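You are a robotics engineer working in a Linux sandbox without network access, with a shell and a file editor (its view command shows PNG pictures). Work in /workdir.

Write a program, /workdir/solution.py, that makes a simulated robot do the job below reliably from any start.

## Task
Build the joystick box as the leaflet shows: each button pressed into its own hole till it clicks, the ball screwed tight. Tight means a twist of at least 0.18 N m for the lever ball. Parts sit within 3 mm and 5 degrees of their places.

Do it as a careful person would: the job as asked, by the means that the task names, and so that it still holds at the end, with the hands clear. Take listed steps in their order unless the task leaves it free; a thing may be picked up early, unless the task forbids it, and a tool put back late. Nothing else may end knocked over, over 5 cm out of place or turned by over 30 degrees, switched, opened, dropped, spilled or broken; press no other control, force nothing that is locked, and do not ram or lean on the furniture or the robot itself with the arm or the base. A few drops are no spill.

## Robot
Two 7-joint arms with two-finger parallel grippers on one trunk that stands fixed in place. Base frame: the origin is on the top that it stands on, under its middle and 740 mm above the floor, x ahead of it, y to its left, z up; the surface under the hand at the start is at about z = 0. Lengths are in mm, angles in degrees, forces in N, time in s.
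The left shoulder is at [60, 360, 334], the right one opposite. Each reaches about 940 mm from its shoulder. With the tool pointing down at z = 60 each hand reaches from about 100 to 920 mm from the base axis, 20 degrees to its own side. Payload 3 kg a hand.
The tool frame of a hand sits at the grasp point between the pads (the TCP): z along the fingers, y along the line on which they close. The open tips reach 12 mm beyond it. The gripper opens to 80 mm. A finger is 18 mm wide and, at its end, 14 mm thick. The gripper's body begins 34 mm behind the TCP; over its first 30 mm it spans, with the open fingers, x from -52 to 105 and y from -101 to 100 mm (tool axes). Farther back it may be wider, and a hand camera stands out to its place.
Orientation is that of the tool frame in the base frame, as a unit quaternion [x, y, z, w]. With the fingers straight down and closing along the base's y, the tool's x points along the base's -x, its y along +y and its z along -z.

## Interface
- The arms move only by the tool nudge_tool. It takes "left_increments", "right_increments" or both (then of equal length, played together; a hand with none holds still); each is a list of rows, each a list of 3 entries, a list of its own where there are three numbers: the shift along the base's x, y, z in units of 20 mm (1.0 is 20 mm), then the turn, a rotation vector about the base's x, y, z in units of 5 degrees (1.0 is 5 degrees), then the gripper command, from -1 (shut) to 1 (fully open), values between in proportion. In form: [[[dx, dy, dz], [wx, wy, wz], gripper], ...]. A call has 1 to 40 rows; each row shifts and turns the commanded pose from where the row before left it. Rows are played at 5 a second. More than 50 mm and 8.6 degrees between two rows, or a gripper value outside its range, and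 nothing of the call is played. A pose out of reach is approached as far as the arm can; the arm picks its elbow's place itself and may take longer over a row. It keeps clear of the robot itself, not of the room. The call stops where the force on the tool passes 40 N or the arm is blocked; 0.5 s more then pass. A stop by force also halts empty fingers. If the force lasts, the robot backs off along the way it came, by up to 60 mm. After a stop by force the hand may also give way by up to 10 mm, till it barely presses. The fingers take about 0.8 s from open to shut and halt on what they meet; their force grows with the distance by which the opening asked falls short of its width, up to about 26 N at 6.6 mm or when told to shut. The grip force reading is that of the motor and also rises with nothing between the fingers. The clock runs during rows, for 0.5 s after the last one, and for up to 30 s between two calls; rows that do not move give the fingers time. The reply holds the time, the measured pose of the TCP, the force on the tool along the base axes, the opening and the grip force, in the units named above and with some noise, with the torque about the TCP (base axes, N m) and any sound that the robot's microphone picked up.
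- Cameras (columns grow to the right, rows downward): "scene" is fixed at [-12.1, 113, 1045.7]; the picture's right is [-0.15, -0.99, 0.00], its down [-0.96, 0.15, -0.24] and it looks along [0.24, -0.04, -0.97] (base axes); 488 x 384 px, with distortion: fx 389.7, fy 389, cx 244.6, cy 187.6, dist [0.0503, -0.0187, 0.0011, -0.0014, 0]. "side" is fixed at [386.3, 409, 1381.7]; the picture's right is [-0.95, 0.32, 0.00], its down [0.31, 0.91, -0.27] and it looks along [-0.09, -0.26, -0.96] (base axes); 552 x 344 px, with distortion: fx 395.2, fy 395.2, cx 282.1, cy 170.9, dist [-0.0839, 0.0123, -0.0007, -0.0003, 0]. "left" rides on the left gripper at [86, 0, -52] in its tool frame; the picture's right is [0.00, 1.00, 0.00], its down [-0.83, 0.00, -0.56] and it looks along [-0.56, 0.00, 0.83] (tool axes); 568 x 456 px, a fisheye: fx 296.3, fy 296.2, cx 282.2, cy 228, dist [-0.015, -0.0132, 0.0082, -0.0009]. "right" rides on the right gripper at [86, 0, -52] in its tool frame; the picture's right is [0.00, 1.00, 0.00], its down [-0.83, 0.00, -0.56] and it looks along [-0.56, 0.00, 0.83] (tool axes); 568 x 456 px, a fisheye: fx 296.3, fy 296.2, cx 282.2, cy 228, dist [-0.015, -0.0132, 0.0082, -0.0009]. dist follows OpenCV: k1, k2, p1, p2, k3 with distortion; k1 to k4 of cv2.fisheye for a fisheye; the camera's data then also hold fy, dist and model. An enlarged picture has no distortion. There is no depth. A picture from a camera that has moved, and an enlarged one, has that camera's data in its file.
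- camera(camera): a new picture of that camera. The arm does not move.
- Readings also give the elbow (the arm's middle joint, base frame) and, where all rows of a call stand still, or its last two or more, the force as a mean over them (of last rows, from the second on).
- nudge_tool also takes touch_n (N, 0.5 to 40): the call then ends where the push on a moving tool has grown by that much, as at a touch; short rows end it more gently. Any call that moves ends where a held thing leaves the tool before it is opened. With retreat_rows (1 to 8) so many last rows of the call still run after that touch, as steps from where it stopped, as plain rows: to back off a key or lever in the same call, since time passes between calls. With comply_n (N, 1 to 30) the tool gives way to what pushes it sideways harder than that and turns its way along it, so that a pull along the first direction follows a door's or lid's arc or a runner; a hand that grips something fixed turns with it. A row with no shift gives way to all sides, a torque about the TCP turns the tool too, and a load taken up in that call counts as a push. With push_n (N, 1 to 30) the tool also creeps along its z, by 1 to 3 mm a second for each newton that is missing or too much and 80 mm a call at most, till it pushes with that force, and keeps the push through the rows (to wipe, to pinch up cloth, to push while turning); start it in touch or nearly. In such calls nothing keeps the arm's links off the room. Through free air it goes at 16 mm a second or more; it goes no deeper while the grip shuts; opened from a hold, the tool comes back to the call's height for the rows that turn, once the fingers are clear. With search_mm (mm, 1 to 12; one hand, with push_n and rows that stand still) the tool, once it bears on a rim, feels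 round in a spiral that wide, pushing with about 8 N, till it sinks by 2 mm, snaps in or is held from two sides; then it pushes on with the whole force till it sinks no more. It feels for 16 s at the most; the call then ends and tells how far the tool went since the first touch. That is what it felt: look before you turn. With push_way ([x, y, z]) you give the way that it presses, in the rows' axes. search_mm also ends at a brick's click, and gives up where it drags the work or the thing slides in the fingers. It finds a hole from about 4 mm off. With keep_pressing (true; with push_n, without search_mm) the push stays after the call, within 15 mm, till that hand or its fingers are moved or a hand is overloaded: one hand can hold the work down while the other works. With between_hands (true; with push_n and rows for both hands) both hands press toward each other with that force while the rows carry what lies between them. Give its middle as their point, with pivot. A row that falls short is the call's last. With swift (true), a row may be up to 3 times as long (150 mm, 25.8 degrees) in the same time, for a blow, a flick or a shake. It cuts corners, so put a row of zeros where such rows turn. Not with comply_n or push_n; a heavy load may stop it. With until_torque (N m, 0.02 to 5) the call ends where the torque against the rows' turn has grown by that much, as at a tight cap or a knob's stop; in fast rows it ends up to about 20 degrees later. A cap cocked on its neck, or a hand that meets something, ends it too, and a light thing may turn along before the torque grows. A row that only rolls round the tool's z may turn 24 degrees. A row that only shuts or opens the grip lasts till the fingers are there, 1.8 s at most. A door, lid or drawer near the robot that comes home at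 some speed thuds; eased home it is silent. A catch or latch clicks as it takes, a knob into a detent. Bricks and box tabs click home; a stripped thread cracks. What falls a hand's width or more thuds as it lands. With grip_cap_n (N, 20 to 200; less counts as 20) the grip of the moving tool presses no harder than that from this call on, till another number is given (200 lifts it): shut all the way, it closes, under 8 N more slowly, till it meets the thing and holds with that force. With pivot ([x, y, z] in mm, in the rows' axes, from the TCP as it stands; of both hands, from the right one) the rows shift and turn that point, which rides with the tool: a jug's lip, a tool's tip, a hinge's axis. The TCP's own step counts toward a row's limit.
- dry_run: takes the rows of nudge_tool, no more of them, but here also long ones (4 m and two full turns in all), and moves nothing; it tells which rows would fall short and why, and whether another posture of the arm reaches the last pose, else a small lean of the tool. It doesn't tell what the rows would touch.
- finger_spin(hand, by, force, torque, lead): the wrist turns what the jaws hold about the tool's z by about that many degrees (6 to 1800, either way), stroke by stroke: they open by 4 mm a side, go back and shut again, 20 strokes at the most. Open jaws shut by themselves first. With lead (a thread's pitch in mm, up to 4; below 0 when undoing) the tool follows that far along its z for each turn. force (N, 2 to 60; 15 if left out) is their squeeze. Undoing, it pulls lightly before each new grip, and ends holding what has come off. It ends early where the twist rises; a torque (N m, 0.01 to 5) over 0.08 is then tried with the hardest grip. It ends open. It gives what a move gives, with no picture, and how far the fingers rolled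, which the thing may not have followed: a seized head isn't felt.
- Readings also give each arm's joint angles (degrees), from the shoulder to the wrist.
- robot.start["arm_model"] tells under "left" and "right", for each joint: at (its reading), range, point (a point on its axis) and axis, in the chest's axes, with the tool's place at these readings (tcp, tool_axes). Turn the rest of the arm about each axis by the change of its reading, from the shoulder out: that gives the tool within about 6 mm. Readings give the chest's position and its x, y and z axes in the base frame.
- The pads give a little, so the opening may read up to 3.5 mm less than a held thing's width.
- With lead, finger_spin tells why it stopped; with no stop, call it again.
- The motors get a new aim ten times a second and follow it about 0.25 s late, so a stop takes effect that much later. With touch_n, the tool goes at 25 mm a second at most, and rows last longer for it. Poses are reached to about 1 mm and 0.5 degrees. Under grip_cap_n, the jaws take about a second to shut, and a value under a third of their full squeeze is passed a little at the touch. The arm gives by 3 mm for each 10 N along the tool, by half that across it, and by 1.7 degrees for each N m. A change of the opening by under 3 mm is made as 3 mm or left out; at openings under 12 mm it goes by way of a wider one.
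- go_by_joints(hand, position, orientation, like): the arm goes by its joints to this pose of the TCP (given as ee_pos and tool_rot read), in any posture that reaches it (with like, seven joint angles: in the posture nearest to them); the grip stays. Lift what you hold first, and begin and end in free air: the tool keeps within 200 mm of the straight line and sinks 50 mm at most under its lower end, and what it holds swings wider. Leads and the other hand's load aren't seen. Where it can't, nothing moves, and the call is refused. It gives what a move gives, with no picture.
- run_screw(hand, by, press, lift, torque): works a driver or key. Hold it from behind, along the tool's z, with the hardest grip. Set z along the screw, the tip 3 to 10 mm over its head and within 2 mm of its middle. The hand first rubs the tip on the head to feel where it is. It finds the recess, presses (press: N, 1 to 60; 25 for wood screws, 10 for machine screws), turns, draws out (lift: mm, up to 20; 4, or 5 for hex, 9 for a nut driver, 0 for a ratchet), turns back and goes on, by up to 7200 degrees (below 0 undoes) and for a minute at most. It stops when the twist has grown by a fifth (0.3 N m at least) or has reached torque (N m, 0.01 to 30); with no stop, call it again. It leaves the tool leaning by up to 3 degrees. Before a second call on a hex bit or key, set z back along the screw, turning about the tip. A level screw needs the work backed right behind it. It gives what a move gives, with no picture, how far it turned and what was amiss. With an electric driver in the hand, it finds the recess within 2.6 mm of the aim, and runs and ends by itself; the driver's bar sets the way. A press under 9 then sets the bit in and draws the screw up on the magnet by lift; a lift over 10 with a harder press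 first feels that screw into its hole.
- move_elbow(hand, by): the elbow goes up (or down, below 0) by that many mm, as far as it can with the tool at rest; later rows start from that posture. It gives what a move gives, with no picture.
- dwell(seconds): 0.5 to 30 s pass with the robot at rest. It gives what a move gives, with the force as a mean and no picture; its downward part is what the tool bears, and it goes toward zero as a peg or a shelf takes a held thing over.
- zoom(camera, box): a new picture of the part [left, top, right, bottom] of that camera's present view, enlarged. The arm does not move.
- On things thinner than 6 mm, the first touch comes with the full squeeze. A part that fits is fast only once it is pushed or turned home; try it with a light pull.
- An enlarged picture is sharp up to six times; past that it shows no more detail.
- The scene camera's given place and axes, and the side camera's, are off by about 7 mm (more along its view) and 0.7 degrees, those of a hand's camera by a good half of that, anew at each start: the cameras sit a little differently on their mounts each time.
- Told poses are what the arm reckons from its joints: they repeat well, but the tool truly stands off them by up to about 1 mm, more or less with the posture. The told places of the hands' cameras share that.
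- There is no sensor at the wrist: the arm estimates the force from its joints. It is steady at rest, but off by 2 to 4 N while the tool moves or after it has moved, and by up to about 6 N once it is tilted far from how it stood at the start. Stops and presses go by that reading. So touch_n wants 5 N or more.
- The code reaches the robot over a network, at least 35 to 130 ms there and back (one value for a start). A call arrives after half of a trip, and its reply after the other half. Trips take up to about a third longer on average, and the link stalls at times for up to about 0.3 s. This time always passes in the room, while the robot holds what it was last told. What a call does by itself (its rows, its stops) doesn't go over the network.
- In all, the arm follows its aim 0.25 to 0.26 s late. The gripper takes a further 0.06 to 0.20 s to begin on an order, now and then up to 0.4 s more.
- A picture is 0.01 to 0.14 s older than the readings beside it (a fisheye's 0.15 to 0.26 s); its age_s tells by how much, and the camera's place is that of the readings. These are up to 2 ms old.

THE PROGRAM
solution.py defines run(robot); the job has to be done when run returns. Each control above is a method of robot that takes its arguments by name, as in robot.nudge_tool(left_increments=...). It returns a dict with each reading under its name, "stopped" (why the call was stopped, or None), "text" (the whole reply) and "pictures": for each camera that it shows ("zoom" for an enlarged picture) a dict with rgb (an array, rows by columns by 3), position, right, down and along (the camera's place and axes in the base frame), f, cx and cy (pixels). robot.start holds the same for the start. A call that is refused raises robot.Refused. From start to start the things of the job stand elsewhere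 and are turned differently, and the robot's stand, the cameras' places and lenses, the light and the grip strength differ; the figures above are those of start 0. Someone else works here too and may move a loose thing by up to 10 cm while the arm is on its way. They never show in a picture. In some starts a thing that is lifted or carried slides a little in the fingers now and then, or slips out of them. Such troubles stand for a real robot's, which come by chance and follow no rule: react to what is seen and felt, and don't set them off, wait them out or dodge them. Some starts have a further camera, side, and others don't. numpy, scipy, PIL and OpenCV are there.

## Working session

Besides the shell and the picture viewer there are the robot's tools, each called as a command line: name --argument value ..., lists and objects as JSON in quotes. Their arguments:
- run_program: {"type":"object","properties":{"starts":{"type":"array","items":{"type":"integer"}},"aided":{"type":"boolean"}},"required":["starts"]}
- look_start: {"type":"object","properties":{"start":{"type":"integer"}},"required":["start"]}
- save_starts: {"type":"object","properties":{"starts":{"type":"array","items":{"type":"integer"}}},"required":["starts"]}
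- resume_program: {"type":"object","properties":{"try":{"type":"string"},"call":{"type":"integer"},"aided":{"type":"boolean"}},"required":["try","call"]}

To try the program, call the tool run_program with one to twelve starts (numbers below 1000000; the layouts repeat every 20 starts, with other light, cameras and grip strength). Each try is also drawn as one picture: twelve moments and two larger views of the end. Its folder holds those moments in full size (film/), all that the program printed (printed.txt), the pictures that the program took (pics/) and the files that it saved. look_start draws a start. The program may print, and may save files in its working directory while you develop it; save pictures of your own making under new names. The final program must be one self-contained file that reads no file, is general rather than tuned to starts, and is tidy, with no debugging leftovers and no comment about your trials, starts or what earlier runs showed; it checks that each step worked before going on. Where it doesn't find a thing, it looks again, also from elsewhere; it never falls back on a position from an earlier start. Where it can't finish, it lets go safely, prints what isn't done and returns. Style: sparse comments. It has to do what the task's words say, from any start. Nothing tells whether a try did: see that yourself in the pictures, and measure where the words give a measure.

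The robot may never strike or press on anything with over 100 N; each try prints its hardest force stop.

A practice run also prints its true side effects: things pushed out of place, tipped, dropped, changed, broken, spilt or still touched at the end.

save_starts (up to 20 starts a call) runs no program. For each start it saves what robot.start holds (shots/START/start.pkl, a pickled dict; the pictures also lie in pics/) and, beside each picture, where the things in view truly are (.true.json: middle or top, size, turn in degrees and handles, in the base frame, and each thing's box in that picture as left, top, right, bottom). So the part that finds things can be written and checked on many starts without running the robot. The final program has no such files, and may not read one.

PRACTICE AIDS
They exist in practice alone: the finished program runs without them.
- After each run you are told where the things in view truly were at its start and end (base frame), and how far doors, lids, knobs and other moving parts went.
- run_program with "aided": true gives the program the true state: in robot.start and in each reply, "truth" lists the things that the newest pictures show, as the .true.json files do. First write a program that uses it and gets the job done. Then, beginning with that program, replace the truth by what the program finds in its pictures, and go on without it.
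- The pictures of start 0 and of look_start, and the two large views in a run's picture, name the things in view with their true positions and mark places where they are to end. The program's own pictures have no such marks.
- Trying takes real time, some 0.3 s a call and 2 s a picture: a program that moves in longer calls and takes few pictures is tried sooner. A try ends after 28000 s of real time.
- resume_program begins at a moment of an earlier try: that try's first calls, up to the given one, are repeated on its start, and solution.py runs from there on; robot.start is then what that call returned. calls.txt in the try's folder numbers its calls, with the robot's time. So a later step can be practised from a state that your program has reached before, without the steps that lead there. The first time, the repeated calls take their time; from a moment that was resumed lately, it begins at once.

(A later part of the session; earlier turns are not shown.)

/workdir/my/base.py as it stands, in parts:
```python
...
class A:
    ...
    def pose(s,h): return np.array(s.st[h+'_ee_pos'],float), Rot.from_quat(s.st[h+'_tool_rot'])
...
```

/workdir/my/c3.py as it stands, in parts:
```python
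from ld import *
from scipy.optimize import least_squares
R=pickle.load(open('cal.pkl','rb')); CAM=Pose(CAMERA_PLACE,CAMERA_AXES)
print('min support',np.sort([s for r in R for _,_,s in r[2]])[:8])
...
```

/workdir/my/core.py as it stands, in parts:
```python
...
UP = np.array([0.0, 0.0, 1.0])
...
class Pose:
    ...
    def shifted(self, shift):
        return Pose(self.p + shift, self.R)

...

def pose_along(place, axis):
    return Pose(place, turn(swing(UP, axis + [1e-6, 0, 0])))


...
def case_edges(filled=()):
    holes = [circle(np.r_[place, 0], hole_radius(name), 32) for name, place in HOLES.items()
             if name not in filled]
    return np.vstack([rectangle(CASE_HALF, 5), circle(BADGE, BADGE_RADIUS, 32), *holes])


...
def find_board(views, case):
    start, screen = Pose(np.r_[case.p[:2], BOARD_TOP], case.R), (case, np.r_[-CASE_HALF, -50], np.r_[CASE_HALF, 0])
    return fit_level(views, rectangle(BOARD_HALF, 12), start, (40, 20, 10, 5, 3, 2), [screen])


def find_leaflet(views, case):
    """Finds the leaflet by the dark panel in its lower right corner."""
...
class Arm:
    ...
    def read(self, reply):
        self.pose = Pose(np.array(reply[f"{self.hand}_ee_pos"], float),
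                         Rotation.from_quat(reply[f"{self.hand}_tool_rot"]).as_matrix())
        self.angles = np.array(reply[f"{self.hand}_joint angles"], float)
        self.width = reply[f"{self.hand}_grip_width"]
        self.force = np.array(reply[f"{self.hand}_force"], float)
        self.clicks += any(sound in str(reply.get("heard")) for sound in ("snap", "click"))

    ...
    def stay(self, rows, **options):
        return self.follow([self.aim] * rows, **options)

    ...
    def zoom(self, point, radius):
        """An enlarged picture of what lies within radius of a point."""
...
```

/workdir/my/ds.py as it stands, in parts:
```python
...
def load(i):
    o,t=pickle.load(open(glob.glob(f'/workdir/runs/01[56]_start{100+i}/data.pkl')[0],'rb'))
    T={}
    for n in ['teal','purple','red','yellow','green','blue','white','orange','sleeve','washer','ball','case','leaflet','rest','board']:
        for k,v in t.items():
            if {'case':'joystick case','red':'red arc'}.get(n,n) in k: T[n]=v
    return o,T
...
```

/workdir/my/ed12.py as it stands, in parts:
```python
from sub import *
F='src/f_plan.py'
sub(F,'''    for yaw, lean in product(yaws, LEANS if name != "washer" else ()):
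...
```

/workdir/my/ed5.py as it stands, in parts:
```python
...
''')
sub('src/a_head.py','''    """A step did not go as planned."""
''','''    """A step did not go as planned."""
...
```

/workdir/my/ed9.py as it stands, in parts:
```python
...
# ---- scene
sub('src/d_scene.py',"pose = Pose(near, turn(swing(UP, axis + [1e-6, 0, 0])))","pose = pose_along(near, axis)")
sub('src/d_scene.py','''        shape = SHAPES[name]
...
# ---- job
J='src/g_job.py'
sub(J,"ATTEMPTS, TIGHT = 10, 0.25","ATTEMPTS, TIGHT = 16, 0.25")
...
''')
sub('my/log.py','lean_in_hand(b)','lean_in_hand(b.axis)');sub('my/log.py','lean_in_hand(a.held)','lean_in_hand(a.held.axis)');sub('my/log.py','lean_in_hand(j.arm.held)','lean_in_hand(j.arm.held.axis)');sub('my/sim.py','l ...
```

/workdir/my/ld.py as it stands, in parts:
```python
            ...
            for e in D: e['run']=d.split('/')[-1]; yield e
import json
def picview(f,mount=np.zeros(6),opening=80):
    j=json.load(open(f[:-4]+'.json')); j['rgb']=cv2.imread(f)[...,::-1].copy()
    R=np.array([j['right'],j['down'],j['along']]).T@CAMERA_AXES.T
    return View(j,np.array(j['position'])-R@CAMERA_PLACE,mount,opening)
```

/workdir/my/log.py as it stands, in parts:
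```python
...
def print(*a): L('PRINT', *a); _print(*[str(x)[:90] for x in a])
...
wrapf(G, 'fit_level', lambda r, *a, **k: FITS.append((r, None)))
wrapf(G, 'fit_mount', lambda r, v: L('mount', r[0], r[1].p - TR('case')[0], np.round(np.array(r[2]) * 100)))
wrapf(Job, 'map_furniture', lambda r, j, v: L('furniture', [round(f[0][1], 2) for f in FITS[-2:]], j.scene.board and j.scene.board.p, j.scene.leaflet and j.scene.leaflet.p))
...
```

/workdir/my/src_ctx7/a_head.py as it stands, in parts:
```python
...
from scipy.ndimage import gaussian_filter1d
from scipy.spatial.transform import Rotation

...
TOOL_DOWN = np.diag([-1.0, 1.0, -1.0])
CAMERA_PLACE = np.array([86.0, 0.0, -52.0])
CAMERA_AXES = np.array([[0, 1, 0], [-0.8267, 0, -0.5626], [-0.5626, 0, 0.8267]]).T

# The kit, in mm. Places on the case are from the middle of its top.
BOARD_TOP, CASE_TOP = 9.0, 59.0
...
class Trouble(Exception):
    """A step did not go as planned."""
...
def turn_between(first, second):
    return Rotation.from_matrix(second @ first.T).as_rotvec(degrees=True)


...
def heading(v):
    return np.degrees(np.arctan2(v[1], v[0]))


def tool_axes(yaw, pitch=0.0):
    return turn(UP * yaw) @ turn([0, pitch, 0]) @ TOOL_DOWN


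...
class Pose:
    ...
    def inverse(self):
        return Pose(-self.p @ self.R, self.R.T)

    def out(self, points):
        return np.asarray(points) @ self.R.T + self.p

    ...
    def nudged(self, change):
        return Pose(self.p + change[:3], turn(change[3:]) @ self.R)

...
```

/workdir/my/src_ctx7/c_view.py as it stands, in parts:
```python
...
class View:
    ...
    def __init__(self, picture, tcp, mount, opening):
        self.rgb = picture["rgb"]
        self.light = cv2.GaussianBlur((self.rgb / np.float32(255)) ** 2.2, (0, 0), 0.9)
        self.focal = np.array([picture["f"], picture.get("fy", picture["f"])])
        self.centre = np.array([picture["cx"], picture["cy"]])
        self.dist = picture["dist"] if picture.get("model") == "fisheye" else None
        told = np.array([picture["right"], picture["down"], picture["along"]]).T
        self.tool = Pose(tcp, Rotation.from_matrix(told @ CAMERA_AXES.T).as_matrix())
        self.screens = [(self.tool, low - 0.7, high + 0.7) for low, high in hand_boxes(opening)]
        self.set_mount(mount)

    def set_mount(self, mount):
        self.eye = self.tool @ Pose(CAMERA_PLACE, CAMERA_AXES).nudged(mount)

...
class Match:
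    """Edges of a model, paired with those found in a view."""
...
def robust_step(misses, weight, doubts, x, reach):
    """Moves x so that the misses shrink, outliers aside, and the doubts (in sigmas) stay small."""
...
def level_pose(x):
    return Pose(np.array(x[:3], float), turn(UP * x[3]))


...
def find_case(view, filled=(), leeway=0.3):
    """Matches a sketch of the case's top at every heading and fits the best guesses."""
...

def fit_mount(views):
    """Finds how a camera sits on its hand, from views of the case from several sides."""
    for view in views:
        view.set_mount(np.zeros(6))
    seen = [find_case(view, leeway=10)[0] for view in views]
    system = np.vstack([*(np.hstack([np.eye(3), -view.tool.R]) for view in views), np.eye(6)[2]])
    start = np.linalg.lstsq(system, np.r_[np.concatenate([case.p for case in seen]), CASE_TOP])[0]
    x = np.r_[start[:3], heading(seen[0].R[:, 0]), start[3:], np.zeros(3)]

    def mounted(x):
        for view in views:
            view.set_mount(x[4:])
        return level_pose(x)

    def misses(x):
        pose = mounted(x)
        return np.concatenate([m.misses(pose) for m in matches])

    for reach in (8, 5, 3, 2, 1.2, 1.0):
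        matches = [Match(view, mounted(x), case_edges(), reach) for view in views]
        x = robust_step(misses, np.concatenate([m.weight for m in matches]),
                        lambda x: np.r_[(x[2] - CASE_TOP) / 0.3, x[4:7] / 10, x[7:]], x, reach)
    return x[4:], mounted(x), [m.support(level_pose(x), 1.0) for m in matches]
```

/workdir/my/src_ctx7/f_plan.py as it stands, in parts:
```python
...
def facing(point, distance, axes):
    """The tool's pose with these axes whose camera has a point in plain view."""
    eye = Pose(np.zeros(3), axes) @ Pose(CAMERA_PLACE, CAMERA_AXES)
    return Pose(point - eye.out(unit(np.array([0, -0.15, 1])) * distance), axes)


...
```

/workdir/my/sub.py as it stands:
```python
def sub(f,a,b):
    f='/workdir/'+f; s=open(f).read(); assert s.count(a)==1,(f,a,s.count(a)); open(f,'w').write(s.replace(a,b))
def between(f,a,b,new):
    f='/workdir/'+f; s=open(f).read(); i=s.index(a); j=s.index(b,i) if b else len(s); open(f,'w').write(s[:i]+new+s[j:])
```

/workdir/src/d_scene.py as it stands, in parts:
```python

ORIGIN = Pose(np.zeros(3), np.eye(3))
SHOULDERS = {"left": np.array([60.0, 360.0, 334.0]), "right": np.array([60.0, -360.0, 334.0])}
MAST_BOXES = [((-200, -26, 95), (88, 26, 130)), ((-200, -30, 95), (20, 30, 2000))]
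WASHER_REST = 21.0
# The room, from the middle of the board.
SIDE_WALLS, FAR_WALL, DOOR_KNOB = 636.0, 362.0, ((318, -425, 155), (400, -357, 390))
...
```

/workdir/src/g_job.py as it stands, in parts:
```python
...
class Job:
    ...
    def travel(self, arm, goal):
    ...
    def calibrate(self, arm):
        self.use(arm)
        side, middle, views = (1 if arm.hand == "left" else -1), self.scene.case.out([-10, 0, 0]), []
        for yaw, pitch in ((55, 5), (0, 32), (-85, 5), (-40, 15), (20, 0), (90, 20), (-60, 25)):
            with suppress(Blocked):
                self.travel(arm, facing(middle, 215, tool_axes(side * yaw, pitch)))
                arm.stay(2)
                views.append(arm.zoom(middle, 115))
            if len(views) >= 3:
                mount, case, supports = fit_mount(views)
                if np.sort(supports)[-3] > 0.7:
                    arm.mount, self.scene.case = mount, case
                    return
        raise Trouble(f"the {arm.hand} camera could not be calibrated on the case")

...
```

```bash
cd /workdir/my && python3 - <<'E'
from sub import sub, between
between('src/c_view.py','def fit_mount(views):',None,'''def case_in_camera(view):
    """The pose of the case in the frame of a camera that is not calibrated yet, and the support for it."""
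    case, x = find_case(view, leeway=10)[0], np.zeros(6)
    for reach in (4, 3, 2, 1.5, 1, 1):
        match = Match(view, case.nudged(x), case_edges(), reach)
        x = robust_step(lambda x: match.misses(case.nudged(x)), match.weight, lambda x: x / 50, x, reach)
    return view.eye.inverse() @ case.nudged(x), match.support(case.nudged(x), 1)


def fit_mount(sightings):
    """Finds how a camera sits on its hand from pairs of the tool's pose and the case's pose in the camera.
    Also gives the pose of the case, and whether the sightings agree."""
    def misses(x):
        case, seen = level_pose(x), [tool @ CAMERA.nudged(x[4:]) @ sighted for tool, sighted in sightings]
        return np.r_[(x[2] - CASE_TOP) / 0.3, x[4:7] / 10, x[7:],
                     np.ravel([((pose.p - case.p) / 0.5, turn_between(case.R, pose.R) / 0.15) for pose in seen])]

    first = sightings[0][0] @ CAMERA @ sightings[0][1]
    fit = least_squares(misses, np.r_[first.p, heading(first.R[:, 0]), np.zeros(6)])
    return fit.x[4:], level_pose(fit.x), np.abs(fit.fun).max() < 4
''')
sub('src/c_view.py',"self.tool @ Pose(CAMERA_PLACE, CAMERA_AXES).nudged(mount)","self.tool @ CAMERA.nudged(mount)")
sub('src/c_view.py',"told @ CAMERA_AXES.T","told @ CAMERA.R.T")
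sub('src/a_head.py',"""CAMERA_PLACE = np.array([86.0, 0.0, -52.0])
CAMERA_AXES = np.array([[0, 1, 0], [-0.8267, 0, -0.5626], [-0.5626, 0, 0.8267]]).T
""","")
sub('src/a_head.py',"""def pose_along(""","""ORIGIN = Pose(np.zeros(3), np.eye(3))
CAMERA = Pose(np.array([86.0, 0, -52]), np.array([[0, 1, 0], [-0.8267, 0, -0.5626], [-0.5626, 0, 0.8267]]).T)


def pose_along(""")
sub('src/d_scene.py',"ORIGIN = Pose(np.zeros(3), np.eye(3))\n","")
sub('src/f_plan.py',"Pose(np.zeros(3), axes) @ Pose(CAMERA_PLACE, CAMERA_AXES)","Pose(np.zeros(3), axes) @ CAMERA")
sub('src/a_head.py',"from scipy.spatial","from scipy.optimize import least_squares\nfrom scipy.spatial")
between('src/g_job.py','        side, middle, views = (1 if','        raise Trouble(f"the {arm.hand} camera could','''        side, middle, sightings = np.sign(SHOULDERS[arm.hand][1]), self.scene.case.out([-10, 0, 0]), []
        for yaw, pitch in ((55, 5), (0, 32), (-85, 5), (-40, 15), (20, 0), (90, 20), (-60, 25)):
            with suppress(Blocked):
                self.travel(arm, facing(middle, 215, tool_axes(side * yaw, pitch)))
                arm.stay(2)
                view = arm.zoom(middle, 115)
                case, support = case_in_camera(view)
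                sightings += [(view.tool, case)] if support > 0.7 else []
            if len(sightings) >= 3:
                mount, case, agree = fit_mount(sightings[-3:])
                if agree:
                    arm.mount, self.scene.case = mount, case
                    return
''')
sub('my/log.py',"np.round(np.array(r[2]) * 100))","r[2], f'yaw {heading(r[1].R[:, 0]):.2f}')")
sub('my/ld.py',"import json\n","import json\nCAMERA_PLACE,CAMERA_AXES=CAMERA.p,CAMERA.R\n")
E
python3 build.py log; python3 - <<'E'
from ld import *
R=pickle.load(open('cal.pkl','rb'))
o=[fit_mount([(t,c) for t,c,_ in r[2]]) for r in R]; print(all(a for _,_,a in o), np.std([heading(c.R[:,0]) for _,c,_ in o]))
E
```

```text
Traceback (most recent call last):
  File "<stdin>", line 28, in <module>
  File "/workdir/my/sub.py", line 2, in sub
    f='/workdir/'+f; s=open(f).read(); assert s.count(a)==1,(f,a,s.count(a)); open(f,'w').write(s.replace(a,b))
                                              ^^^^^^^^^^^^^
AssertionError: ('/workdir/src/a_head.py', 'def pose_along(', 0)
Traceback (most recent call last):
  File "<stdin>", line 3, in <module>
  File "/workdir/my/core.py", line 421, in fit_mount
    first = sightings[0][0] @ CAMERA @ sightings[0][1]
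                              ^^^^^^
NameError: name 'CAMERA' is not defined
```

run_program --starts '[518,515,506,600,601,602,603,604,605,607]' --aided true

```text
start 518: the program ran to its end; ended at 12 s after 14 calls; force stops 0; side effects: none; picture: runs/031_start518/film.png
truly, at the start (base frame, mm): shaft sleeve middle [490.0, 352.0, 25.0], turned 161.0 degrees; dust washer middle [325.0, 361.0, 22.0], turned 90.0 degrees; large red arcade button middle [276.0, -169.0, 24.0], turned 33.0 degrees; large yellow arcade button middle [218.0, -289.0, 15.0], turned 135.0 degrees; large green arcade button middle [116.0, 60.0, 15.0], turned 12.0 degrees; large blue arcade button middle [519.0, -154.0, 24.0], turned -102.0 degrees; large white arcade button middle [139.0, -238.0, 15.0], turned -27.0 degrees; large orange arcade button middle [379.0, -198.0, 24.0], turned 7.0 degrees; small teal arcade button middle [337.0, -107.0, 24.0], turned 119.0 degrees; small purple arcade button middle [412.0, -71.0, 24.0], turned -31.0 degrees; lever ball middle [456.0, 426.0, 26.0], turned -146.0 degrees; joystick box leaflet middle [653.0, 118.0, 133.0], turned -90.0 degrees; peg rest middle [325.0, 395.0, 17.0], turned -90.0 degrees; joystick case middle [385.0, 135.0, 55.0], turned -90.0 degrees; grey project board middle [375.0, 135.0, 5.0], turned -90.0 degrees
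truly, at the end (base frame, mm): shaft sleeve middle [490.0, 352.0, 25.0], turned 161.0 degrees; dust washer middle [325.0, 361.0, 22.0], turned 90.0 degrees; large red arcade button middle [276.0, -169.0, 24.0], turned 33.0 degrees; large yellow arcade button middle [218.0, -289.0, 15.0], turned 135.0 degrees; large green arcade button middle [116.0, 60.0, 15.0], turned 12.0 degrees; large blue arcade button middle [519.0, -154.0, 24.0], turned -102.0 degrees; large white arcade button middle [139.0, -238.0, 15.0], turned -27.0 degrees; large orange arcade button middle [379.0, -198.0, 24.0], turned 7.0 degrees; small teal arcade button middle [337.0, -107.0, 24.0], turned 119.0 degrees; small purple arcade button middle [412.0, -71.0, 24.0], turned -31.0 degrees; lever ball middle [456.0, 426.0, 26.0], turned -146.0 degrees; joystick case middle [385.0, 135.0, 55.0], turned -90.0 degrees; peg rest middle [325.0, 395.0, 17.0], turned -90.0 degrees; grey project board middle [375.0, 135.0, 5.0], turned -90.0 degrees; joystick box leaflet middle [653.0, 118.0, 133.0], turned -90.0 degrees
tion.py", line 1357, in tour
    yield arm, arm.look()
               ~~~~~~~~^^
  File "solution.py", line 976, in look
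    return self.view(self.robot.camera(camera=self.hand), self.hand)
           ~~~~~~~~~^^^^^^^^^^^^^^^^^^^^^^^^^^^^^^^^^^^^^^^^^^^^^^^^
  File "solution.py", line 973, in view
    return View(reply["pictures"][key], self.pose.p, self.mount, self.width)
  File "solution.py", line 256, in __init__
    self.tool = Pose(tcp, Rotation.from_matrix(told @ CAMERA.R.T).as_matrix())
                                                      ^^^^^^
NameError: name 'CAMERA' is not defined

start 515: the program ran to its end; ended at 8 s after 8 calls; force stops 0; side effects: none; picture: runs/031_start515/film.png
truly, at the start (base frame, mm): shaft sleeve middle [541.0, 241.0, 13.0], turned -80.0 degrees; dust washer middle [325.0, 311.0, 22.0], turned 90.0 degrees; large red arcade button middle [233.0, -240.0, 24.0], turned -39.0 degrees; large yellow arcade button middle [507.0, -251.0, 24.0], turned -35.0 degrees; large green arcade button middle [190.0, -89.0, 15.0], turned -117.0 degrees; large blue arcade button middle [400.0, -255.0, 24.0], turned 159.0 degrees; large white arcade button middle [141.0, -188.0, 15.0], turned -3.0 degrees; large orange arcade button middle [293.0, -330.0, 19.0], turned 73.0 degrees; small teal arcade button middle [461.0, -176.0, 24.0], turned 110.0 degrees; small purple arcade button middle [428.0, -106.0, 24.0], turned -97.0 degrees; lever ball middle [274.0, 458.0, 26.0], turned 116.0 degrees; joystick box leaflet middle [650.0, 85.0, 133.0], turned -90.0 degrees; joystick case middle [385.0, 85.0, 55.0], turned -90.0 degrees; grey project board middle [375.0, 85.0, 5.0], turned -90.0 degrees; peg rest middle [325.0, 345.0, 17.0], turned -90.0 degrees
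truly, at the end (base frame, mm): shaft sleeve middle [541.0, 241.0, 13.0], turned -80.0 degrees; dust washer middle [325.0, 311.0, 22.0], turned 90.0 degrees; large red arcade button middle [233.0, -240.0, 24.0], turned -39.0 degrees; large yellow arcade button middle [507.0, -251.0, 24.0], turned -35.0 degrees; large green arcade button middle [190.0, -89.0, 15.0], turned -117.0 degrees; large blue arcade button middle [400.0, -255.0, 24.0], turned 159.0 degrees; large white arcade button middle [141.0, -188.0, 15.0], turned -3.0 degrees; large orange arcade button middle [293.0, -330.0, 19.0], turned 73.0 degrees; small teal arcade button middle [461.0, -176.0, 24.0], turned 110.0 degrees; small purple arcade button middle [428.0, -106.0, 24.0], turned -97.0 degrees; lever ball middle [274.0, 458.0, 26.0], turned 116.0 degrees; peg rest middle [325.0, 345.0, 17.0], turned -90.0 degrees; joystick case middle [385.0, 85.0, 55.0], turned -90.0 degrees; grey project board middle [375.0, 85.0, 5.0], turned -90.0 degrees; joystick box leaflet middle [650.0, 85.0, 133.0], turned -90.0 degrees
tion.py", line 1357, in tour
    yield arm, arm.look()
               ~~~~~~~~^^
  File "solution.py", line 976, in look
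    return self.view(self.robot.camera(camera=self.hand), self.hand)
           ~~~~~~~~~^^^^^^^^^^^^^^^^^^^^^^^^^^^^^^^^^^^^^^^^^^^^^^^^
  File "solution.py", line 973, in view
    return View(reply["pictures"][key], self.pose.p, self.mount, self.width)
  File "solution.py", line 256, in __init__
    self.tool = Pose(tcp, Rotation.from_matrix(told @ CAMERA.R.T).as_matrix())
                                                      ^^^^^^
NameError: name 'CAMERA' is not defined

start 506: the program ran to its end; ended at 11 s after 12 calls; force stops 0; side effects: none; picture: runs/031_start506/film.png
truly, at the start (base frame, mm): shaft sleeve middle [519.0, 55.0, 25.0], turned 80.0 degrees; dust washer middle [325.0, 211.0, 22.0], turned 90.0 degrees; large red arcade button middle [248.0, -399.0, 24.0], turned 180.0 degrees; large yellow arcade button middle [365.0, -403.0, 24.0], turned -41.0 degrees; large green arcade button middle [155.0, -123.0, 15.0], turned 83.0 degrees; large blue arcade button middle [336.0, -265.0, 24.0], turned -119.0 degrees; large white arcade button middle [108.0, -232.0, 15.0], turned 30.0 degrees; large orange arcade button middle [480.0, -339.0, 24.0], turned 81.0 degrees; small teal arcade button middle [518.0, -269.0, 24.0], turned 78.0 degrees; small purple arcade button middle [512.0, -79.0, 24.0], turned -70.0 degrees; lever ball middle [424.0, 333.0, 26.0], turned -70.0 degrees; joystick box leaflet middle [656.0, -27.0, 133.0], turned -90.0 degrees; joystick case middle [385.0, -15.0, 55.0], turned -90.0 degrees; grey project board middle [375.0, -15.0, 5.0], turned -90.0 degrees
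truly, at the end (base frame, mm): shaft sleeve middle [519.0, 55.0, 25.0], turned 80.0 degrees; dust washer middle [325.0, 211.0, 22.0], turned 90.0 degrees; large red arcade button middle [248.0, -399.0, 24.0], turned 180.0 degrees; large yellow arcade button middle [365.0, -403.0, 24.0], turned -41.0 degrees; large green arcade button middle [155.0, -123.0, 15.0], turned 83.0 degrees; large blue arcade button middle [336.0, -265.0, 24.0], turned -119.0 degrees; large white arcade button middle [108.0, -232.0, 15.0], turned 30.0 degrees; large orange arcade button middle [480.0, -339.0, 24.0], turned 81.0 degrees; small teal arcade button middle [518.0, -269.0, 24.0], turned 78.0 degrees; small purple arcade button middle [512.0, -79.0, 24.0], turned -70.0 degrees; lever ball middle [424.0, 333.0, 26.0], turned -70.0 degrees; peg rest middle [325.0, 245.0, 17.0], turned -90.0 degrees; joystick case middle [385.0, -15.0, 55.0], turned -90.0 degrees; grey project board middle [375.0, -15.0, 5.0], turned -90.0 degrees; joystick box leaflet middle [656.0, -27.0, 133.0], turned -90.0 degrees
tion.py", line 1357, in tour
    yield arm, arm.look()
               ~~~~~~~~^^
  File "solution.py", line 976, in look
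    return self.view(self.robot.camera(camera=self.hand), self.hand)
           ~~~~~~~~~^^^^^^^^^^^^^^^^^^^^^^^^^^^^^^^^^^^^^^^^^^^^^^^^
  File "solution.py", line 973, in view
    return View(reply["pictures"][key], self.pose.p, self.mount, self.width)
  File "solution.py", line 256, in __init__
    self.tool = Pose(tcp, Rotation.from_matrix(told @ CAMERA.R.T).as_matrix())
                                                      ^^^^^^
NameError: name 'CAMERA' is not defined

start 600: the program ran to its end; ended at 8 s after 8 calls; force stops 0; side effects: none; picture: runs/031_start600/film.png
truly, at the start (base frame, mm): shaft sleeve middle [448.0, 341.0, 25.0], turned 175.0 degrees; dust washer middle [325.0, 361.0, 22.0], turned 90.0 degrees; large red arcade button middle [227.0, -95.0, 24.0], turned -146.0 degrees; large yellow arcade button middle [409.0, -63.0, 24.0], turned -78.0 degrees; large green arcade button middle [262.0, -32.0, 24.0], turned 108.0 degrees; large blue arcade button middle [430.0, -226.0, 24.0], turned -93.0 degrees; large white arcade button middle [113.0, -128.0, 15.0], turned 81.0 degrees; large orange arcade button middle [487.0, -134.0, 24.0], turned -144.0 degrees; small teal arcade button middle [317.0, -281.0, 13.0], turned 169.0 degrees; small purple arcade button middle [524.0, -57.0, 24.0], turned -83.0 degrees; lever ball middle [348.0, 472.0, 26.0], turned 154.0 degrees; peg rest middle [325.0, 395.0, 17.0], turned -90.0 degrees; joystick box leaflet middle [650.0, 135.0, 133.0], turned -90.0 degrees; joystick case middle [385.0, 135.0, 55.0], turned -90.0 degrees; grey project board middle [375.0, 135.0, 5.0], turned -90.0 degrees
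truly, at the end (base frame, mm): shaft sleeve middle [448.0, 341.0, 25.0], turned 175.0 degrees; dust washer middle [325.0, 361.0, 22.0], turned 90.0 degrees; large red arcade button middle [227.0, -95.0, 24.0], turned -146.0 degrees; large yellow arcade button middle [409.0, -63.0, 24.0], turned -78.0 degrees; large green arcade button middle [262.0, -32.0, 24.0], turned 108.0 degrees; large blue arcade button middle [430.0, -226.0, 24.0], turned -93.0 degrees; large white arcade button middle [113.0, -128.0, 15.0], turned 81.0 degrees; large orange arcade button middle [487.0, -134.0, 24.0], turned -144.0 degrees; small teal arcade button middle [317.0, -281.0, 13.0], turned 169.0 degrees; small purple arcade button middle [524.0, -57.0, 24.0], turned -83.0 degrees; lever ball middle [348.0, 472.0, 26.0], turned 154.0 degrees; joystick case middle [385.0, 135.0, 55.0], turned -90.0 degrees; peg rest middle [325.0, 395.0, 17.0], turned -90.0 degrees; grey project board middle [375.0, 135.0, 5.0], turned -90.0 degrees; joystick box leaflet middle [650.0, 135.0, 133.0], turned -90.0 degrees
tion.py", line 1357, in tour
    yield arm, arm.look()
               ~~~~~~~~^^
  File "solution.py", line 976, in look
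    return self.view(self.robot.camera(camera=self.hand), self.hand)
           ~~~~~~~~~^^^^^^^^^^^^^^^^^^^^^^^^^^^^^^^^^^^^^^^^^^^^^^^^
  File "solution.py", line 973, in view
    return View(reply["pictures"][key], self.pose.p, self.mount, self.width)
  File "solution.py", line 256, in __init__
    self.tool = Pose(tcp, Rotation.from_matrix(told @ CAMERA.R.T).as_matrix())
                                                      ^^^^^^
NameError: name 'CAMERA' is not defined

start 601: the program ran to its end; ended at 10 s after 11 calls; force stops 0; side effects: none; picture: runs/031_start601/film.png
truly, at the start (base frame, mm): shaft sleeve middle [516.0, 91.0, 25.0], turned 170.0 degrees; dust washer middle [325.0, 311.0, 22.0], turned 90.0 degrees; large red arcade button middle [210.0, -262.0, 15.0], turned 150.0 degrees; large yellow arcade button middle [440.0, -162.0, 24.0], turned -165.0 degrees; large green arcade button middle [177.0, 11.0, 15.0], turned 27.0 degrees; large blue arcade button middle [433.0, -342.0, 16.0], turned -168.0 degrees; large white arcade button middle [227.0, -206.0, 24.0], turned 78.0 degrees; large orange arcade button middle [257.0, -345.0, 16.0], turned -166.0 degrees; small teal arcade button middle [314.0, -171.0, 24.0], turned 160.0 degrees; small purple arcade button middle [512.0, 16.0, 24.0], turned -107.0 degrees; lever ball middle [363.0, 412.0, 26.0], turned -70.0 degrees; joystick box leaflet middle [648.0, 114.0, 133.0], turned -92.0 degrees; joystick case middle [385.0, 85.0, 55.0], turned -90.0 degrees; grey project board middle [375.0, 85.0, 5.0], turned -90.0 degrees; peg rest middle [325.0, 345.0, 17.0], turned -90.0 degrees
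truly, at the end (base frame, mm): shaft sleeve middle [516.0, 91.0, 25.0], turned 170.0 degrees; dust washer middle [325.0, 311.0, 22.0], turned 90.0 degrees; large red arcade button middle [210.0, -262.0, 15.0], turned 150.0 degrees; large yellow arcade button middle [440.0, -162.0, 24.0], turned -165.0 degrees; large green arcade button middle [177.0, 11.0, 15.0], turned 27.0 degrees; large blue arcade button middle [433.0, -342.0, 16.0], turned -168.0 degrees; large white arcade button middle [227.0, -206.0, 24.0], turned 78.0 degrees; large orange arcade button middle [257.0, -345.0, 16.0], turned -166.0 degrees; small teal arcade button middle [314.0, -171.0, 24.0], turned 160.0 degrees; small purple arcade button middle [512.0, 16.0, 24.0], turned -107.0 degrees; lever ball middle [363.0, 412.0, 26.0], turned -70.0 degrees; peg rest middle [325.0, 345.0, 17.0], turned -90.0 degrees; joystick case middle [385.0, 85.0, 55.0], turned -90.0 degrees; joystick box leaflet middle [648.0, 114.0, 133.0], turned -92.0 degrees; grey project board middle [375.0, 85.0, 5.0], turned -90.0 degrees
tion.py", line 1357, in tour
    yield arm, arm.look()
               ~~~~~~~~^^
  File "solution.py", line 976, in look
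    return self.view(self.robot.camera(camera=self.hand), self.hand)
           ~~~~~~~~~^^^^^^^^^^^^^^^^^^^^^^^^^^^^^^^^^^^^^^^^^^^^^^^^
  File "solution.py", line 973, in view
    return View(reply["pictures"][key], self.pose.p, self.mount, self.width)
  File "solution.py", line 256, in __init__
    self.tool = Pose(tcp, Rotation.from_matrix(told @ CAMERA.R.T).as_matrix())
                                                      ^^^^^^
NameError: name 'CAMERA' is not defined

start 602: the program ran to its end; ended at 9 s after 8 calls; force stops 0; side effects: none; picture: runs/031_start602/film.png
truly, at the start (base frame, mm): shaft sleeve middle [492.0, 142.0, 25.0], turned -13.0 degrees; dust washer middle [325.0, 311.0, 22.0], turned 90.0 degrees; large red arcade button middle [138.0, -215.0, 15.0], turned 88.0 degrees; large yellow arcade button middle [484.0, -222.0, 24.0], turned 144.0 degrees; large green arcade button middle [183.0, 151.0, 15.0], turned -155.0 degrees; large blue arcade button middle [383.0, -243.0, 24.0], turned -16.0 degrees; large white arcade button middle [229.0, -127.0, 24.0], turned 19.0 degrees; large orange arcade button middle [331.0, -392.0, 15.0], turned -38.0 degrees; small teal arcade button middle [349.0, -100.0, 24.0], turned -21.0 degrees; small purple arcade button middle [508.0, -119.0, 24.0], turned -158.0 degrees; lever ball middle [370.0, 455.0, 26.0], turned 135.0 degrees; joystick box leaflet middle [647.0, 78.0, 133.0], turned -90.0 degrees; peg rest middle [325.0, 345.0, 17.0], turned -90.0 degrees; joystick case middle [385.0, 85.0, 55.0], turned -90.0 degrees; grey project board middle [375.0, 85.0, 5.0], turned -90.0 degrees
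truly, at the end (base frame, mm): shaft sleeve middle [492.0, 142.0, 25.0], turned -13.0 degrees; dust washer middle [325.0, 311.0, 22.0], turned 90.0 degrees; large red arcade button middle [138.0, -215.0, 15.0], turned 88.0 degrees; large yellow arcade button middle [484.0, -222.0, 24.0], turned 144.0 degrees; large green arcade button middle [183.0, 151.0, 15.0], turned -155.0 degrees; large blue arcade button middle [383.0, -243.0, 24.0], turned -16.0 degrees; large white arcade button middle [229.0, -127.0, 24.0], turned 19.0 degrees; large orange arcade button middle [331.0, -392.0, 15.0], turned -38.0 degrees; small teal arcade button middle [349.0, -100.0, 24.0], turned -21.0 degrees; small purple arcade button middle [508.0, -119.0, 24.0], turned -158.0 degrees; lever ball middle [370.0, 455.0, 26.0], turned 135.0 degrees; peg rest middle [325.0, 345.0, 17.0], turned -90.0 degrees; joystick case middle [385.0, 85.0, 55.0], turned -90.0 degrees; grey project board middle [375.0, 85.0, 5.0], turned -90.0 degrees; joystick box leaflet middle [647.0, 78.0, 133.0], turned -90.0 degrees
tion.py", line 1357, in tour
    yield arm, arm.look()
               ~~~~~~~~^^
  File "solution.py", line 976, in look
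    return self.view(self.robot.camera(camera=self.hand), self.hand)
           ~~~~~~~~~^^^^^^^^^^^^^^^^^^^^^^^^^^^^^^^^^^^^^^^^^^^^^^^^
  File "solution.py", line 973, in view
    return View(reply["pictures"][key], self.pose.p, self.mount, self.width)
  File "solution.py", line 256, in __init__
    self.tool = Pose(tcp, Rotation.from_matrix(told @ CAMERA.R.T).as_matrix())
                                                      ^^^^^^
NameError: name 'CAMERA' is not defined

start 603: the program ran to its end; ended at 10 s after 11 calls; force stops 0; side effects: none; picture: runs/031_start603/film.png
truly, at the start (base frame, mm): shaft sleeve middle [505.0, 216.0, 25.0], turned 128.0 degrees; dust washer middle [325.0, 311.0, 22.0], turned 90.0 degrees; large red arcade button middle [198.0, -265.0, 15.0], turned -46.0 degrees; large yellow arcade button middle [402.0, -281.0, 24.0], turned 164.0 degrees; large green arcade button middle [176.0, -37.0, 15.0], turned -112.0 degrees; large blue arcade button middle [331.0, -175.0, 24.0], turned 1.0 degrees; large white arcade button middle [116.0, -164.0, 15.0], turned 163.0 degrees; large orange arcade button middle [332.0, -339.0, 15.0], turned 44.0 degrees; small teal arcade button middle [492.0, -244.0, 24.0], turned -8.0 degrees; small purple arcade button middle [520.0, -6.0, 24.0], turned -116.0 degrees; lever ball middle [383.0, 389.0, 26.0], turned -13.0 degrees; joystick box leaflet middle [650.0, 85.0, 133.0], turned -90.0 degrees; peg rest middle [325.0, 345.0, 17.0], turned -90.0 degrees; joystick case middle [385.0, 85.0, 55.0], turned -90.0 degrees; grey project board middle [375.0, 85.0, 5.0], turned -90.0 degrees
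truly, at the end (base frame, mm): shaft sleeve middle [505.0, 216.0, 25.0], turned 128.0 degrees; dust washer middle [325.0, 311.0, 22.0], turned 90.0 degrees; large red arcade button middle [198.0, -265.0, 15.0], turned -46.0 degrees; large yellow arcade button middle [402.0, -281.0, 24.0], turned 164.0 degrees; large green arcade button middle [176.0, -37.0, 15.0], turned -112.0 degrees; large blue arcade button middle [331.0, -175.0, 24.0], turned 1.0 degrees; large white arcade button middle [116.0, -164.0, 15.0], turned 163.0 degrees; large orange arcade button middle [332.0, -339.0, 15.0], turned 44.0 degrees; small teal arcade button middle [492.0, -244.0, 24.0], turned -8.0 degrees; small purple arcade button middle [520.0, -6.0, 24.0], turned -116.0 degrees; lever ball middle [383.0, 389.0, 26.0], turned -13.0 degrees; peg rest middle [325.0, 345.0, 17.0], turned -90.0 degrees; joystick case middle [385.0, 85.0, 55.0], turned -90.0 degrees; grey project board middle [375.0, 85.0, 5.0], turned -90.0 degrees; joystick box leaflet middle [650.0, 85.0, 133.0], turned -90.0 degrees
tion.py", line 1357, in tour
    yield arm, arm.look()
               ~~~~~~~~^^
  File "solution.py", line 976, in look
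    return self.view(self.robot.camera(camera=self.hand), self.hand)
           ~~~~~~~~~^^^^^^^^^^^^^^^^^^^^^^^^^^^^^^^^^^^^^^^^^^^^^^^^
  File "solution.py", line 973, in view
    return View(reply["pictures"][key], self.pose.p, self.mount, self.width)
  File "solution.py", line 256, in __init__
    self.tool = Pose(tcp, Rotation.from_matrix(told @ CAMERA.R.T).as_matrix())
                                                      ^^^^^^
NameError: name 'CAMERA' is not defined

start 604: the program ran to its end; ended at 8 s after 7 calls; force stops 0; side effects: none; picture: runs/031_start604/film.png
truly, at the start (base frame, mm): shaft sleeve middle [434.0, 355.0, 25.0], turned 110.0 degrees; dust washer middle [275.0, 361.0, 22.0], turned 90.0 degrees; large red arcade button middle [248.0, -225.0, 24.0], turned -15.0 degrees; large yellow arcade button middle [442.0, -101.0, 24.0], turned 140.0 degrees; large green arcade button middle [197.0, 5.0, 24.0], turned -168.0 degrees; large blue arcade button middle [367.0, -185.0, 24.0], turned -64.0 degrees; large white arcade button middle [145.0, -215.0, 15.0], turned 167.0 degrees; large orange arcade button middle [352.0, -244.0, 24.0], turned 178.0 degrees; small teal arcade button middle [446.0, -177.0, 24.0], turned 38.0 degrees; small purple arcade button middle [377.0, -49.0, 24.0], turned -45.0 degrees; lever ball middle [298.0, 477.0, 26.0], turned -164.0 degrees; joystick box leaflet middle [593.0, 160.0, 133.0], turned -91.0 degrees; joystick case middle [335.0, 135.0, 55.0], turned -90.0 degrees; peg rest middle [275.0, 395.0, 17.0], turned -90.0 degrees; grey project board middle [325.0, 135.0, 5.0], turned -90.0 degrees
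truly, at the end (base frame, mm): shaft sleeve middle [434.0, 355.0, 25.0], turned 110.0 degrees; dust washer middle [275.0, 361.0, 22.0], turned 90.0 degrees; large red arcade button middle [248.0, -225.0, 24.0], turned -15.0 degrees; large yellow arcade button middle [442.0, -101.0, 24.0], turned 140.0 degrees; large green arcade button middle [197.0, 5.0, 24.0], turned -168.0 degrees; large blue arcade button middle [367.0, -185.0, 24.0], turned -64.0 degrees; large white arcade button middle [145.0, -215.0, 15.0], turned 167.0 degrees; large orange arcade button middle [352.0, -244.0, 24.0], turned 178.0 degrees; small teal arcade button middle [446.0, -177.0, 24.0], turned 38.0 degrees; small purple arcade button middle [377.0, -49.0, 24.0], turned -45.0 degrees; lever ball middle [298.0, 477.0, 26.0], turned -164.0 degrees; joystick box leaflet middle [593.0, 160.0, 133.0], turned -91.0 degrees; joystick case middle [335.0, 135.0, 55.0], turned -90.0 degrees; grey project board middle [325.0, 135.0, 5.0], turned -90.0 degrees; peg rest middle [275.0, 395.0, 17.0], turned -90.0 degrees
tion.py", line 1357, in tour
    yield arm, arm.look()
               ~~~~~~~~^^
  File "solution.py", line 976, in look
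    return self.view(self.robot.camera(camera=self.hand), self.hand)
           ~~~~~~~~~^^^^^^^^^^^^^^^^^^^^^^^^^^^^^^^^^^^^^^^^^^^^^^^^
  File "solution.py", line 973, in view
    return View(reply["pictures"][key], self.pose.p, self.mount, self.width)
  File "solution.py", line 256, in __init__
    self.tool = Pose(tcp, Rotation.from_matrix(told @ CAMERA.R.T).as_matrix())
                                                      ^^^^^^
NameError: name 'CAMERA' is not defined

start 605: the program ran to its end; ended at 8 s after 8 calls; force stops 0; side effects: none; picture: runs/031_start605/film.png
truly, at the start (base frame, mm): shaft sleeve middle [459.0, 311.0, 25.0], turned 154.0 degrees; dust washer middle [325.0, 311.0, 22.0], turned 90.0 degrees; large red arcade button middle [194.0, -145.0, 16.0], turned 57.0 degrees; large yellow arcade button middle [440.0, -343.0, 16.0], turned -172.0 degrees; large green arcade button middle [210.0, -26.0, 19.0], turned 100.0 degrees; large blue arcade button middle [466.0, -179.0, 24.0], turned -169.0 degrees; large white arcade button middle [231.0, -271.0, 24.0], turned -82.0 degrees; large orange arcade button middle [459.0, -243.0, 24.0], turned -26.0 degrees; small teal arcade button middle [520.0, -197.0, 24.0], turned -86.0 degrees; small purple arcade button middle [454.0, -103.0, 24.0], turned 81.0 degrees; lever ball middle [490.0, 361.0, 26.0], turned -60.0 degrees; joystick box leaflet middle [646.0, 88.0, 133.0], turned -91.0 degrees; joystick case middle [385.0, 85.0, 55.0], turned -90.0 degrees; grey project board middle [375.0, 85.0, 5.0], turned -90.0 degrees; peg rest middle [325.0, 345.0, 17.0], turned -90.0 degrees
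truly, at the end (base frame, mm): shaft sleeve middle [459.0, 311.0, 25.0], turned 154.0 degrees; dust washer middle [325.0, 311.0, 22.0], turned 90.0 degrees; large red arcade button middle [194.0, -145.0, 16.0], turned 57.0 degrees; large yellow arcade button middle [440.0, -343.0, 16.0], turned -172.0 degrees; large green arcade button middle [210.0, -26.0, 19.0], turned 100.0 degrees; large blue arcade button middle [466.0, -179.0, 24.0], turned -169.0 degrees; large white arcade button middle [231.0, -271.0, 24.0], turned -82.0 degrees; large orange arcade button middle [459.0, -243.0, 24.0], turned -26.0 degrees; small teal arcade button middle [520.0, -197.0, 24.0], turned -86.0 degrees; small purple arcade button middle [454.0, -103.0, 24.0], turned 81.0 degrees; lever ball middle [490.0, 361.0, 26.0], turned -60.0 degrees; peg rest middle [325.0, 345.0, 17.0], turned -90.0 degrees; joystick case middle [385.0, 85.0, 55.0], turned -90.0 degrees; grey project board middle [375.0, 85.0, 5.0], turned -90.0 degrees; joystick box leaflet middle [646.0, 88.0, 133.0], turned -91.0 degrees
tion.py", line 1357, in tour
    yield arm, arm.look()
               ~~~~~~~~^^
  File "solution.py", line 976, in look
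    return self.view(self.robot.camera(camera=self.hand), self.hand)
           ~~~~~~~~~^^^^^^^^^^^^^^^^^^^^^^^^^^^^^^^^^^^^^^^^^^^^^^^^
  File "solution.py", line 973, in view
    return View(reply["pictures"][key], self.pose.p, self.mount, self.width)
  File "solution.py", line 256, in __init__
    self.tool = Pose(tcp, Rotation.from_matrix(told @ CAMERA.R.T).as_matrix())
                                                      ^^^^^^
NameError: name 'CAMERA' is not defined

start 607: the program ran to its end; ended at 9 s after 8 calls; force stops 0; side effects: none; picture: runs/031_start607/film.png
truly, at the start (base frame, mm): shaft sleeve middle [480.0, 247.0, 25.0], turned -84.0 degrees; dust washer middle [325.0, 311.0, 22.0], turned 90.0 degrees; large red arcade button middle [194.0, -152.0, 16.0], turned -108.0 degrees; large yellow arcade button middle [283.0, -342.0, 15.0], turned 109.0 degrees; large green arcade button middle [235.0, 178.0, 24.0], turned -65.0 degrees; large blue arcade button middle [405.0, -232.0, 24.0], turned -5.0 degrees; large white arcade button middle [195.0, -259.0, 16.0], turned -105.0 degrees; large orange arcade button middle [353.0, -196.0, 24.0], turned 109.0 degrees; small teal arcade button middle [338.0, -340.0, 15.0], turned -40.0 degrees; small purple arcade button middle [487.0, -117.0, 24.0], turned 47.0 degrees; lever ball middle [365.0, 451.0, 26.0], turned -131.0 degrees; joystick box leaflet middle [641.0, 95.0, 133.0], turned -90.0 degrees; peg rest middle [325.0, 345.0, 17.0], turned -90.0 degrees; joystick case middle [385.0, 85.0, 55.0], turned -90.0 degrees; grey project board middle [375.0, 85.0, 5.0], turned -90.0 degrees
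truly, at the end (base frame, mm): shaft sleeve middle [480.0, 247.0, 25.0], turned -84.0 degrees; dust washer middle [325.0, 311.0, 22.0], turned 90.0 degrees; large red arcade button middle [194.0, -152.0, 16.0], turned -108.0 degrees; large yellow arcade button middle [283.0, -342.0, 15.0], turned 109.0 degrees; large green arcade button middle [235.0, 178.0, 24.0], turned -65.0 degrees; large blue arcade button middle [405.0, -232.0, 24.0], turned -5.0 degrees; large white arcade button middle [195.0, -259.0, 16.0], turned -105.0 degrees; large orange arcade button middle [353.0, -196.0, 24.0], turned 109.0 degrees; small teal arcade button middle [338.0, -340.0, 15.0], turned -40.0 degrees; small purple arcade button middle [487.0, -117.0, 24.0], turned 47.0 degrees; lever ball middle [365.0, 451.0, 26.0], turned -131.0 degrees; peg rest middle [325.0, 345.0, 17.0], turned -90.0 degrees; joystick case middle [385.0, 85.0, 55.0], turned -90.0 degrees; joystick box leaflet middle [641.0, 95.0, 133.0], turned -90.0 degrees; grey project board middle [375.0, 85.0, 5.0], turned -90.0 degrees
tion.py", line 1357, in tour
    yield arm, arm.look()
               ~~~~~~~~^^
  File "solution.py", line 976, in look
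    return self.view(self.robot.camera(camera=self.hand), self.hand)
           ~~~~~~~~~^^^^^^^^^^^^^^^^^^^^^^^^^^^^^^^^^^^^^^^^^^^^^^^^
  File "solution.py", line 973, in view
    return View(reply["pictures"][key], self.pose.p, self.mount, self.width)
  File "solution.py", line 256, in __init__
    self.tool = Pose(tcp, Rotation.from_matrix(told @ CAMERA.R.T).as_matrix())
                                                      ^^^^^^
NameError: name 'CAMERA' is not defined
```

```bash
cd /workdir/my; grep -n "def pose_along\|^ORIGIN\|CAMERA_PLACE\|CAMERA_AXES" ../src/*.py; F=$(grep -l "def pose_along" ../src/*.py | sed 's|../||'); python3 - "$F" <<'E'
import sys
from sub import sub, between
sub(sys.argv[1],"""def pose_along(""","""ORIGIN = Pose(np.zeros(3), np.eye(3))
CAMERA = Pose(np.array([86.0, 0, -52]), np.array([[0, 1, 0], [-0.8267, 0, -0.5626], [-0.5626, 0, 0.8267]]).T)


def pose_along(""")
sub('src/d_scene.py',"ORIGIN = Pose(np.zeros(3), np.eye(3))\n","")
sub('src/f_plan.py',"Pose(np.zeros(3), axes) @ Pose(CAMERA_PLACE, CAMERA_AXES)","Pose(np.zeros(3), axes) @ CAMERA")
sub('src/a_head.py',"from scipy.spatial","from scipy.optimize import least_squares\nfrom scipy.spatial")
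between('src/g_job.py','        side, middle, views = (1 if','        raise Trouble(f"the {arm.hand} camera could','''        side, middle, sightings = np.sign(SHOULDERS[arm.hand][1]), self.scene.case.out([-10, 0, 0]), []
        for yaw, pitch in ((55, 5), (0, 32), (-85, 5), (-40, 15), (20, 0), (90, 20), (-60, 25)):
            with suppress(Blocked):
                self.travel(arm, facing(middle, 215, tool_axes(side * yaw, pitch)))
                arm.stay(2)
                view = arm.zoom(middle, 115)
                case, support = case_in_camera(view)
                sightings += [(view.tool, case)] if support > 0.7 else []
            if len(sightings) >= 3:
                mount, case, agree = fit_mount(sightings[-3:])
                if agree:
                    arm.mount, self.scene.case = mount, case
                    return
''')
sub('my/log.py',"np.round(np.array(r[2]) * 100))","r[2], f'yaw {heading(r[1].R[:, 0]):.2f}')")
sub('my/ld.py',"import json\n","import json\nCAMERA_PLACE,CAMERA_AXES=CAMERA.p,CAMERA.R\n")
E
cat > check.py <<'E'
# undefined global names, unused names, long lines
import ast,builtins,symtable,sys,re
f=sys.argv[1] if len(sys.argv)>1 else '/workdir/solution.py'; s=open(f).read(); top=symtable.symtable(s,f,'exec')
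defined={x.get_name() for x in top.get_symbols() if x.is_assigned() or x.is_imported() or x.is_namespace()}|set(dir(builtins)); used=set()
def walk(t):
    for x in t.get_symbols():
        if x.is_referenced() and (x.is_global() or t is top): used.add(x.get_name())
        if x.is_declared_global() and x.is_assigned(): defined.add(x.get_name())
    for c in t.get_children(): walk(c)
walk(top); print('undefined',used-defined,'unused',defined-used-set(dir(builtins)))
c=open('/workdir/my/core.py').read()
print('methods unused',[m for m in re.findall(r'    def (\w+)\(self',c) if not m.startswith('__') and len(re.findall(r'\.'+m+r'\b',c))==0])
print('long',[(i+1,len(l)) for i,l in enumerate(c.splitlines()) if len(l)>120],len(c.splitlines()),'lines')
E
python3 build.py log; python3 check.py; python3 - <<'E'
from ld import *
R=pickle.load(open('cal.pkl','rb'))
o=[fit_mount([(t,c) for t,c,_ in r[2]]) for r in R]; print(all(a for _,_,a in o), np.std([heading(c.R[:,0]) for _,c,_ in o]))
fs=[f for f in sorted(glob.glob('/workdir/runs/030_start518/pics/*.png')) if ('left' in f or 'right' in f) and '000' not in f][:4]
V=[picview(f) for f in fs]; case=None
for v in V:
    c,s=find_case(v,leeway=10); e=UP*(c.p[2]-CASE_TOP); v.eye=v.eye.shifted(-e); case=case or c.shifted(-e)
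b=find_board(V,case); l=find_leaflet(V[2:],case); print(b[0].p,b[1],l[0].p,l[1])
print(case_in_camera(picview(sorted(glob.glob('/workdir/runs/030_start506/pics/*zoom.png'))[0]))[1])
E
```

```text
../src/b_shapes.py:3:def pose_along(place, axis):
../src/d_scene.py:3:ORIGIN = Pose(np.zeros(3), np.eye(3))
../src/f_plan.py:242:    eye = Pose(np.zeros(3), axes) @ Pose(CAMERA_PLACE, CAMERA_AXES)
undefined set() unused {'collections', 'button'}
methods unused []
long [(621, 123), (1047, 121), (1447, 137)] 1758 lines
True 0.15108513506962276
[376.41 132.93   9.26] 0.8576458646433428 [555.67 116.43   0.24] 0.8350296955048503
0.9257701824834801
```

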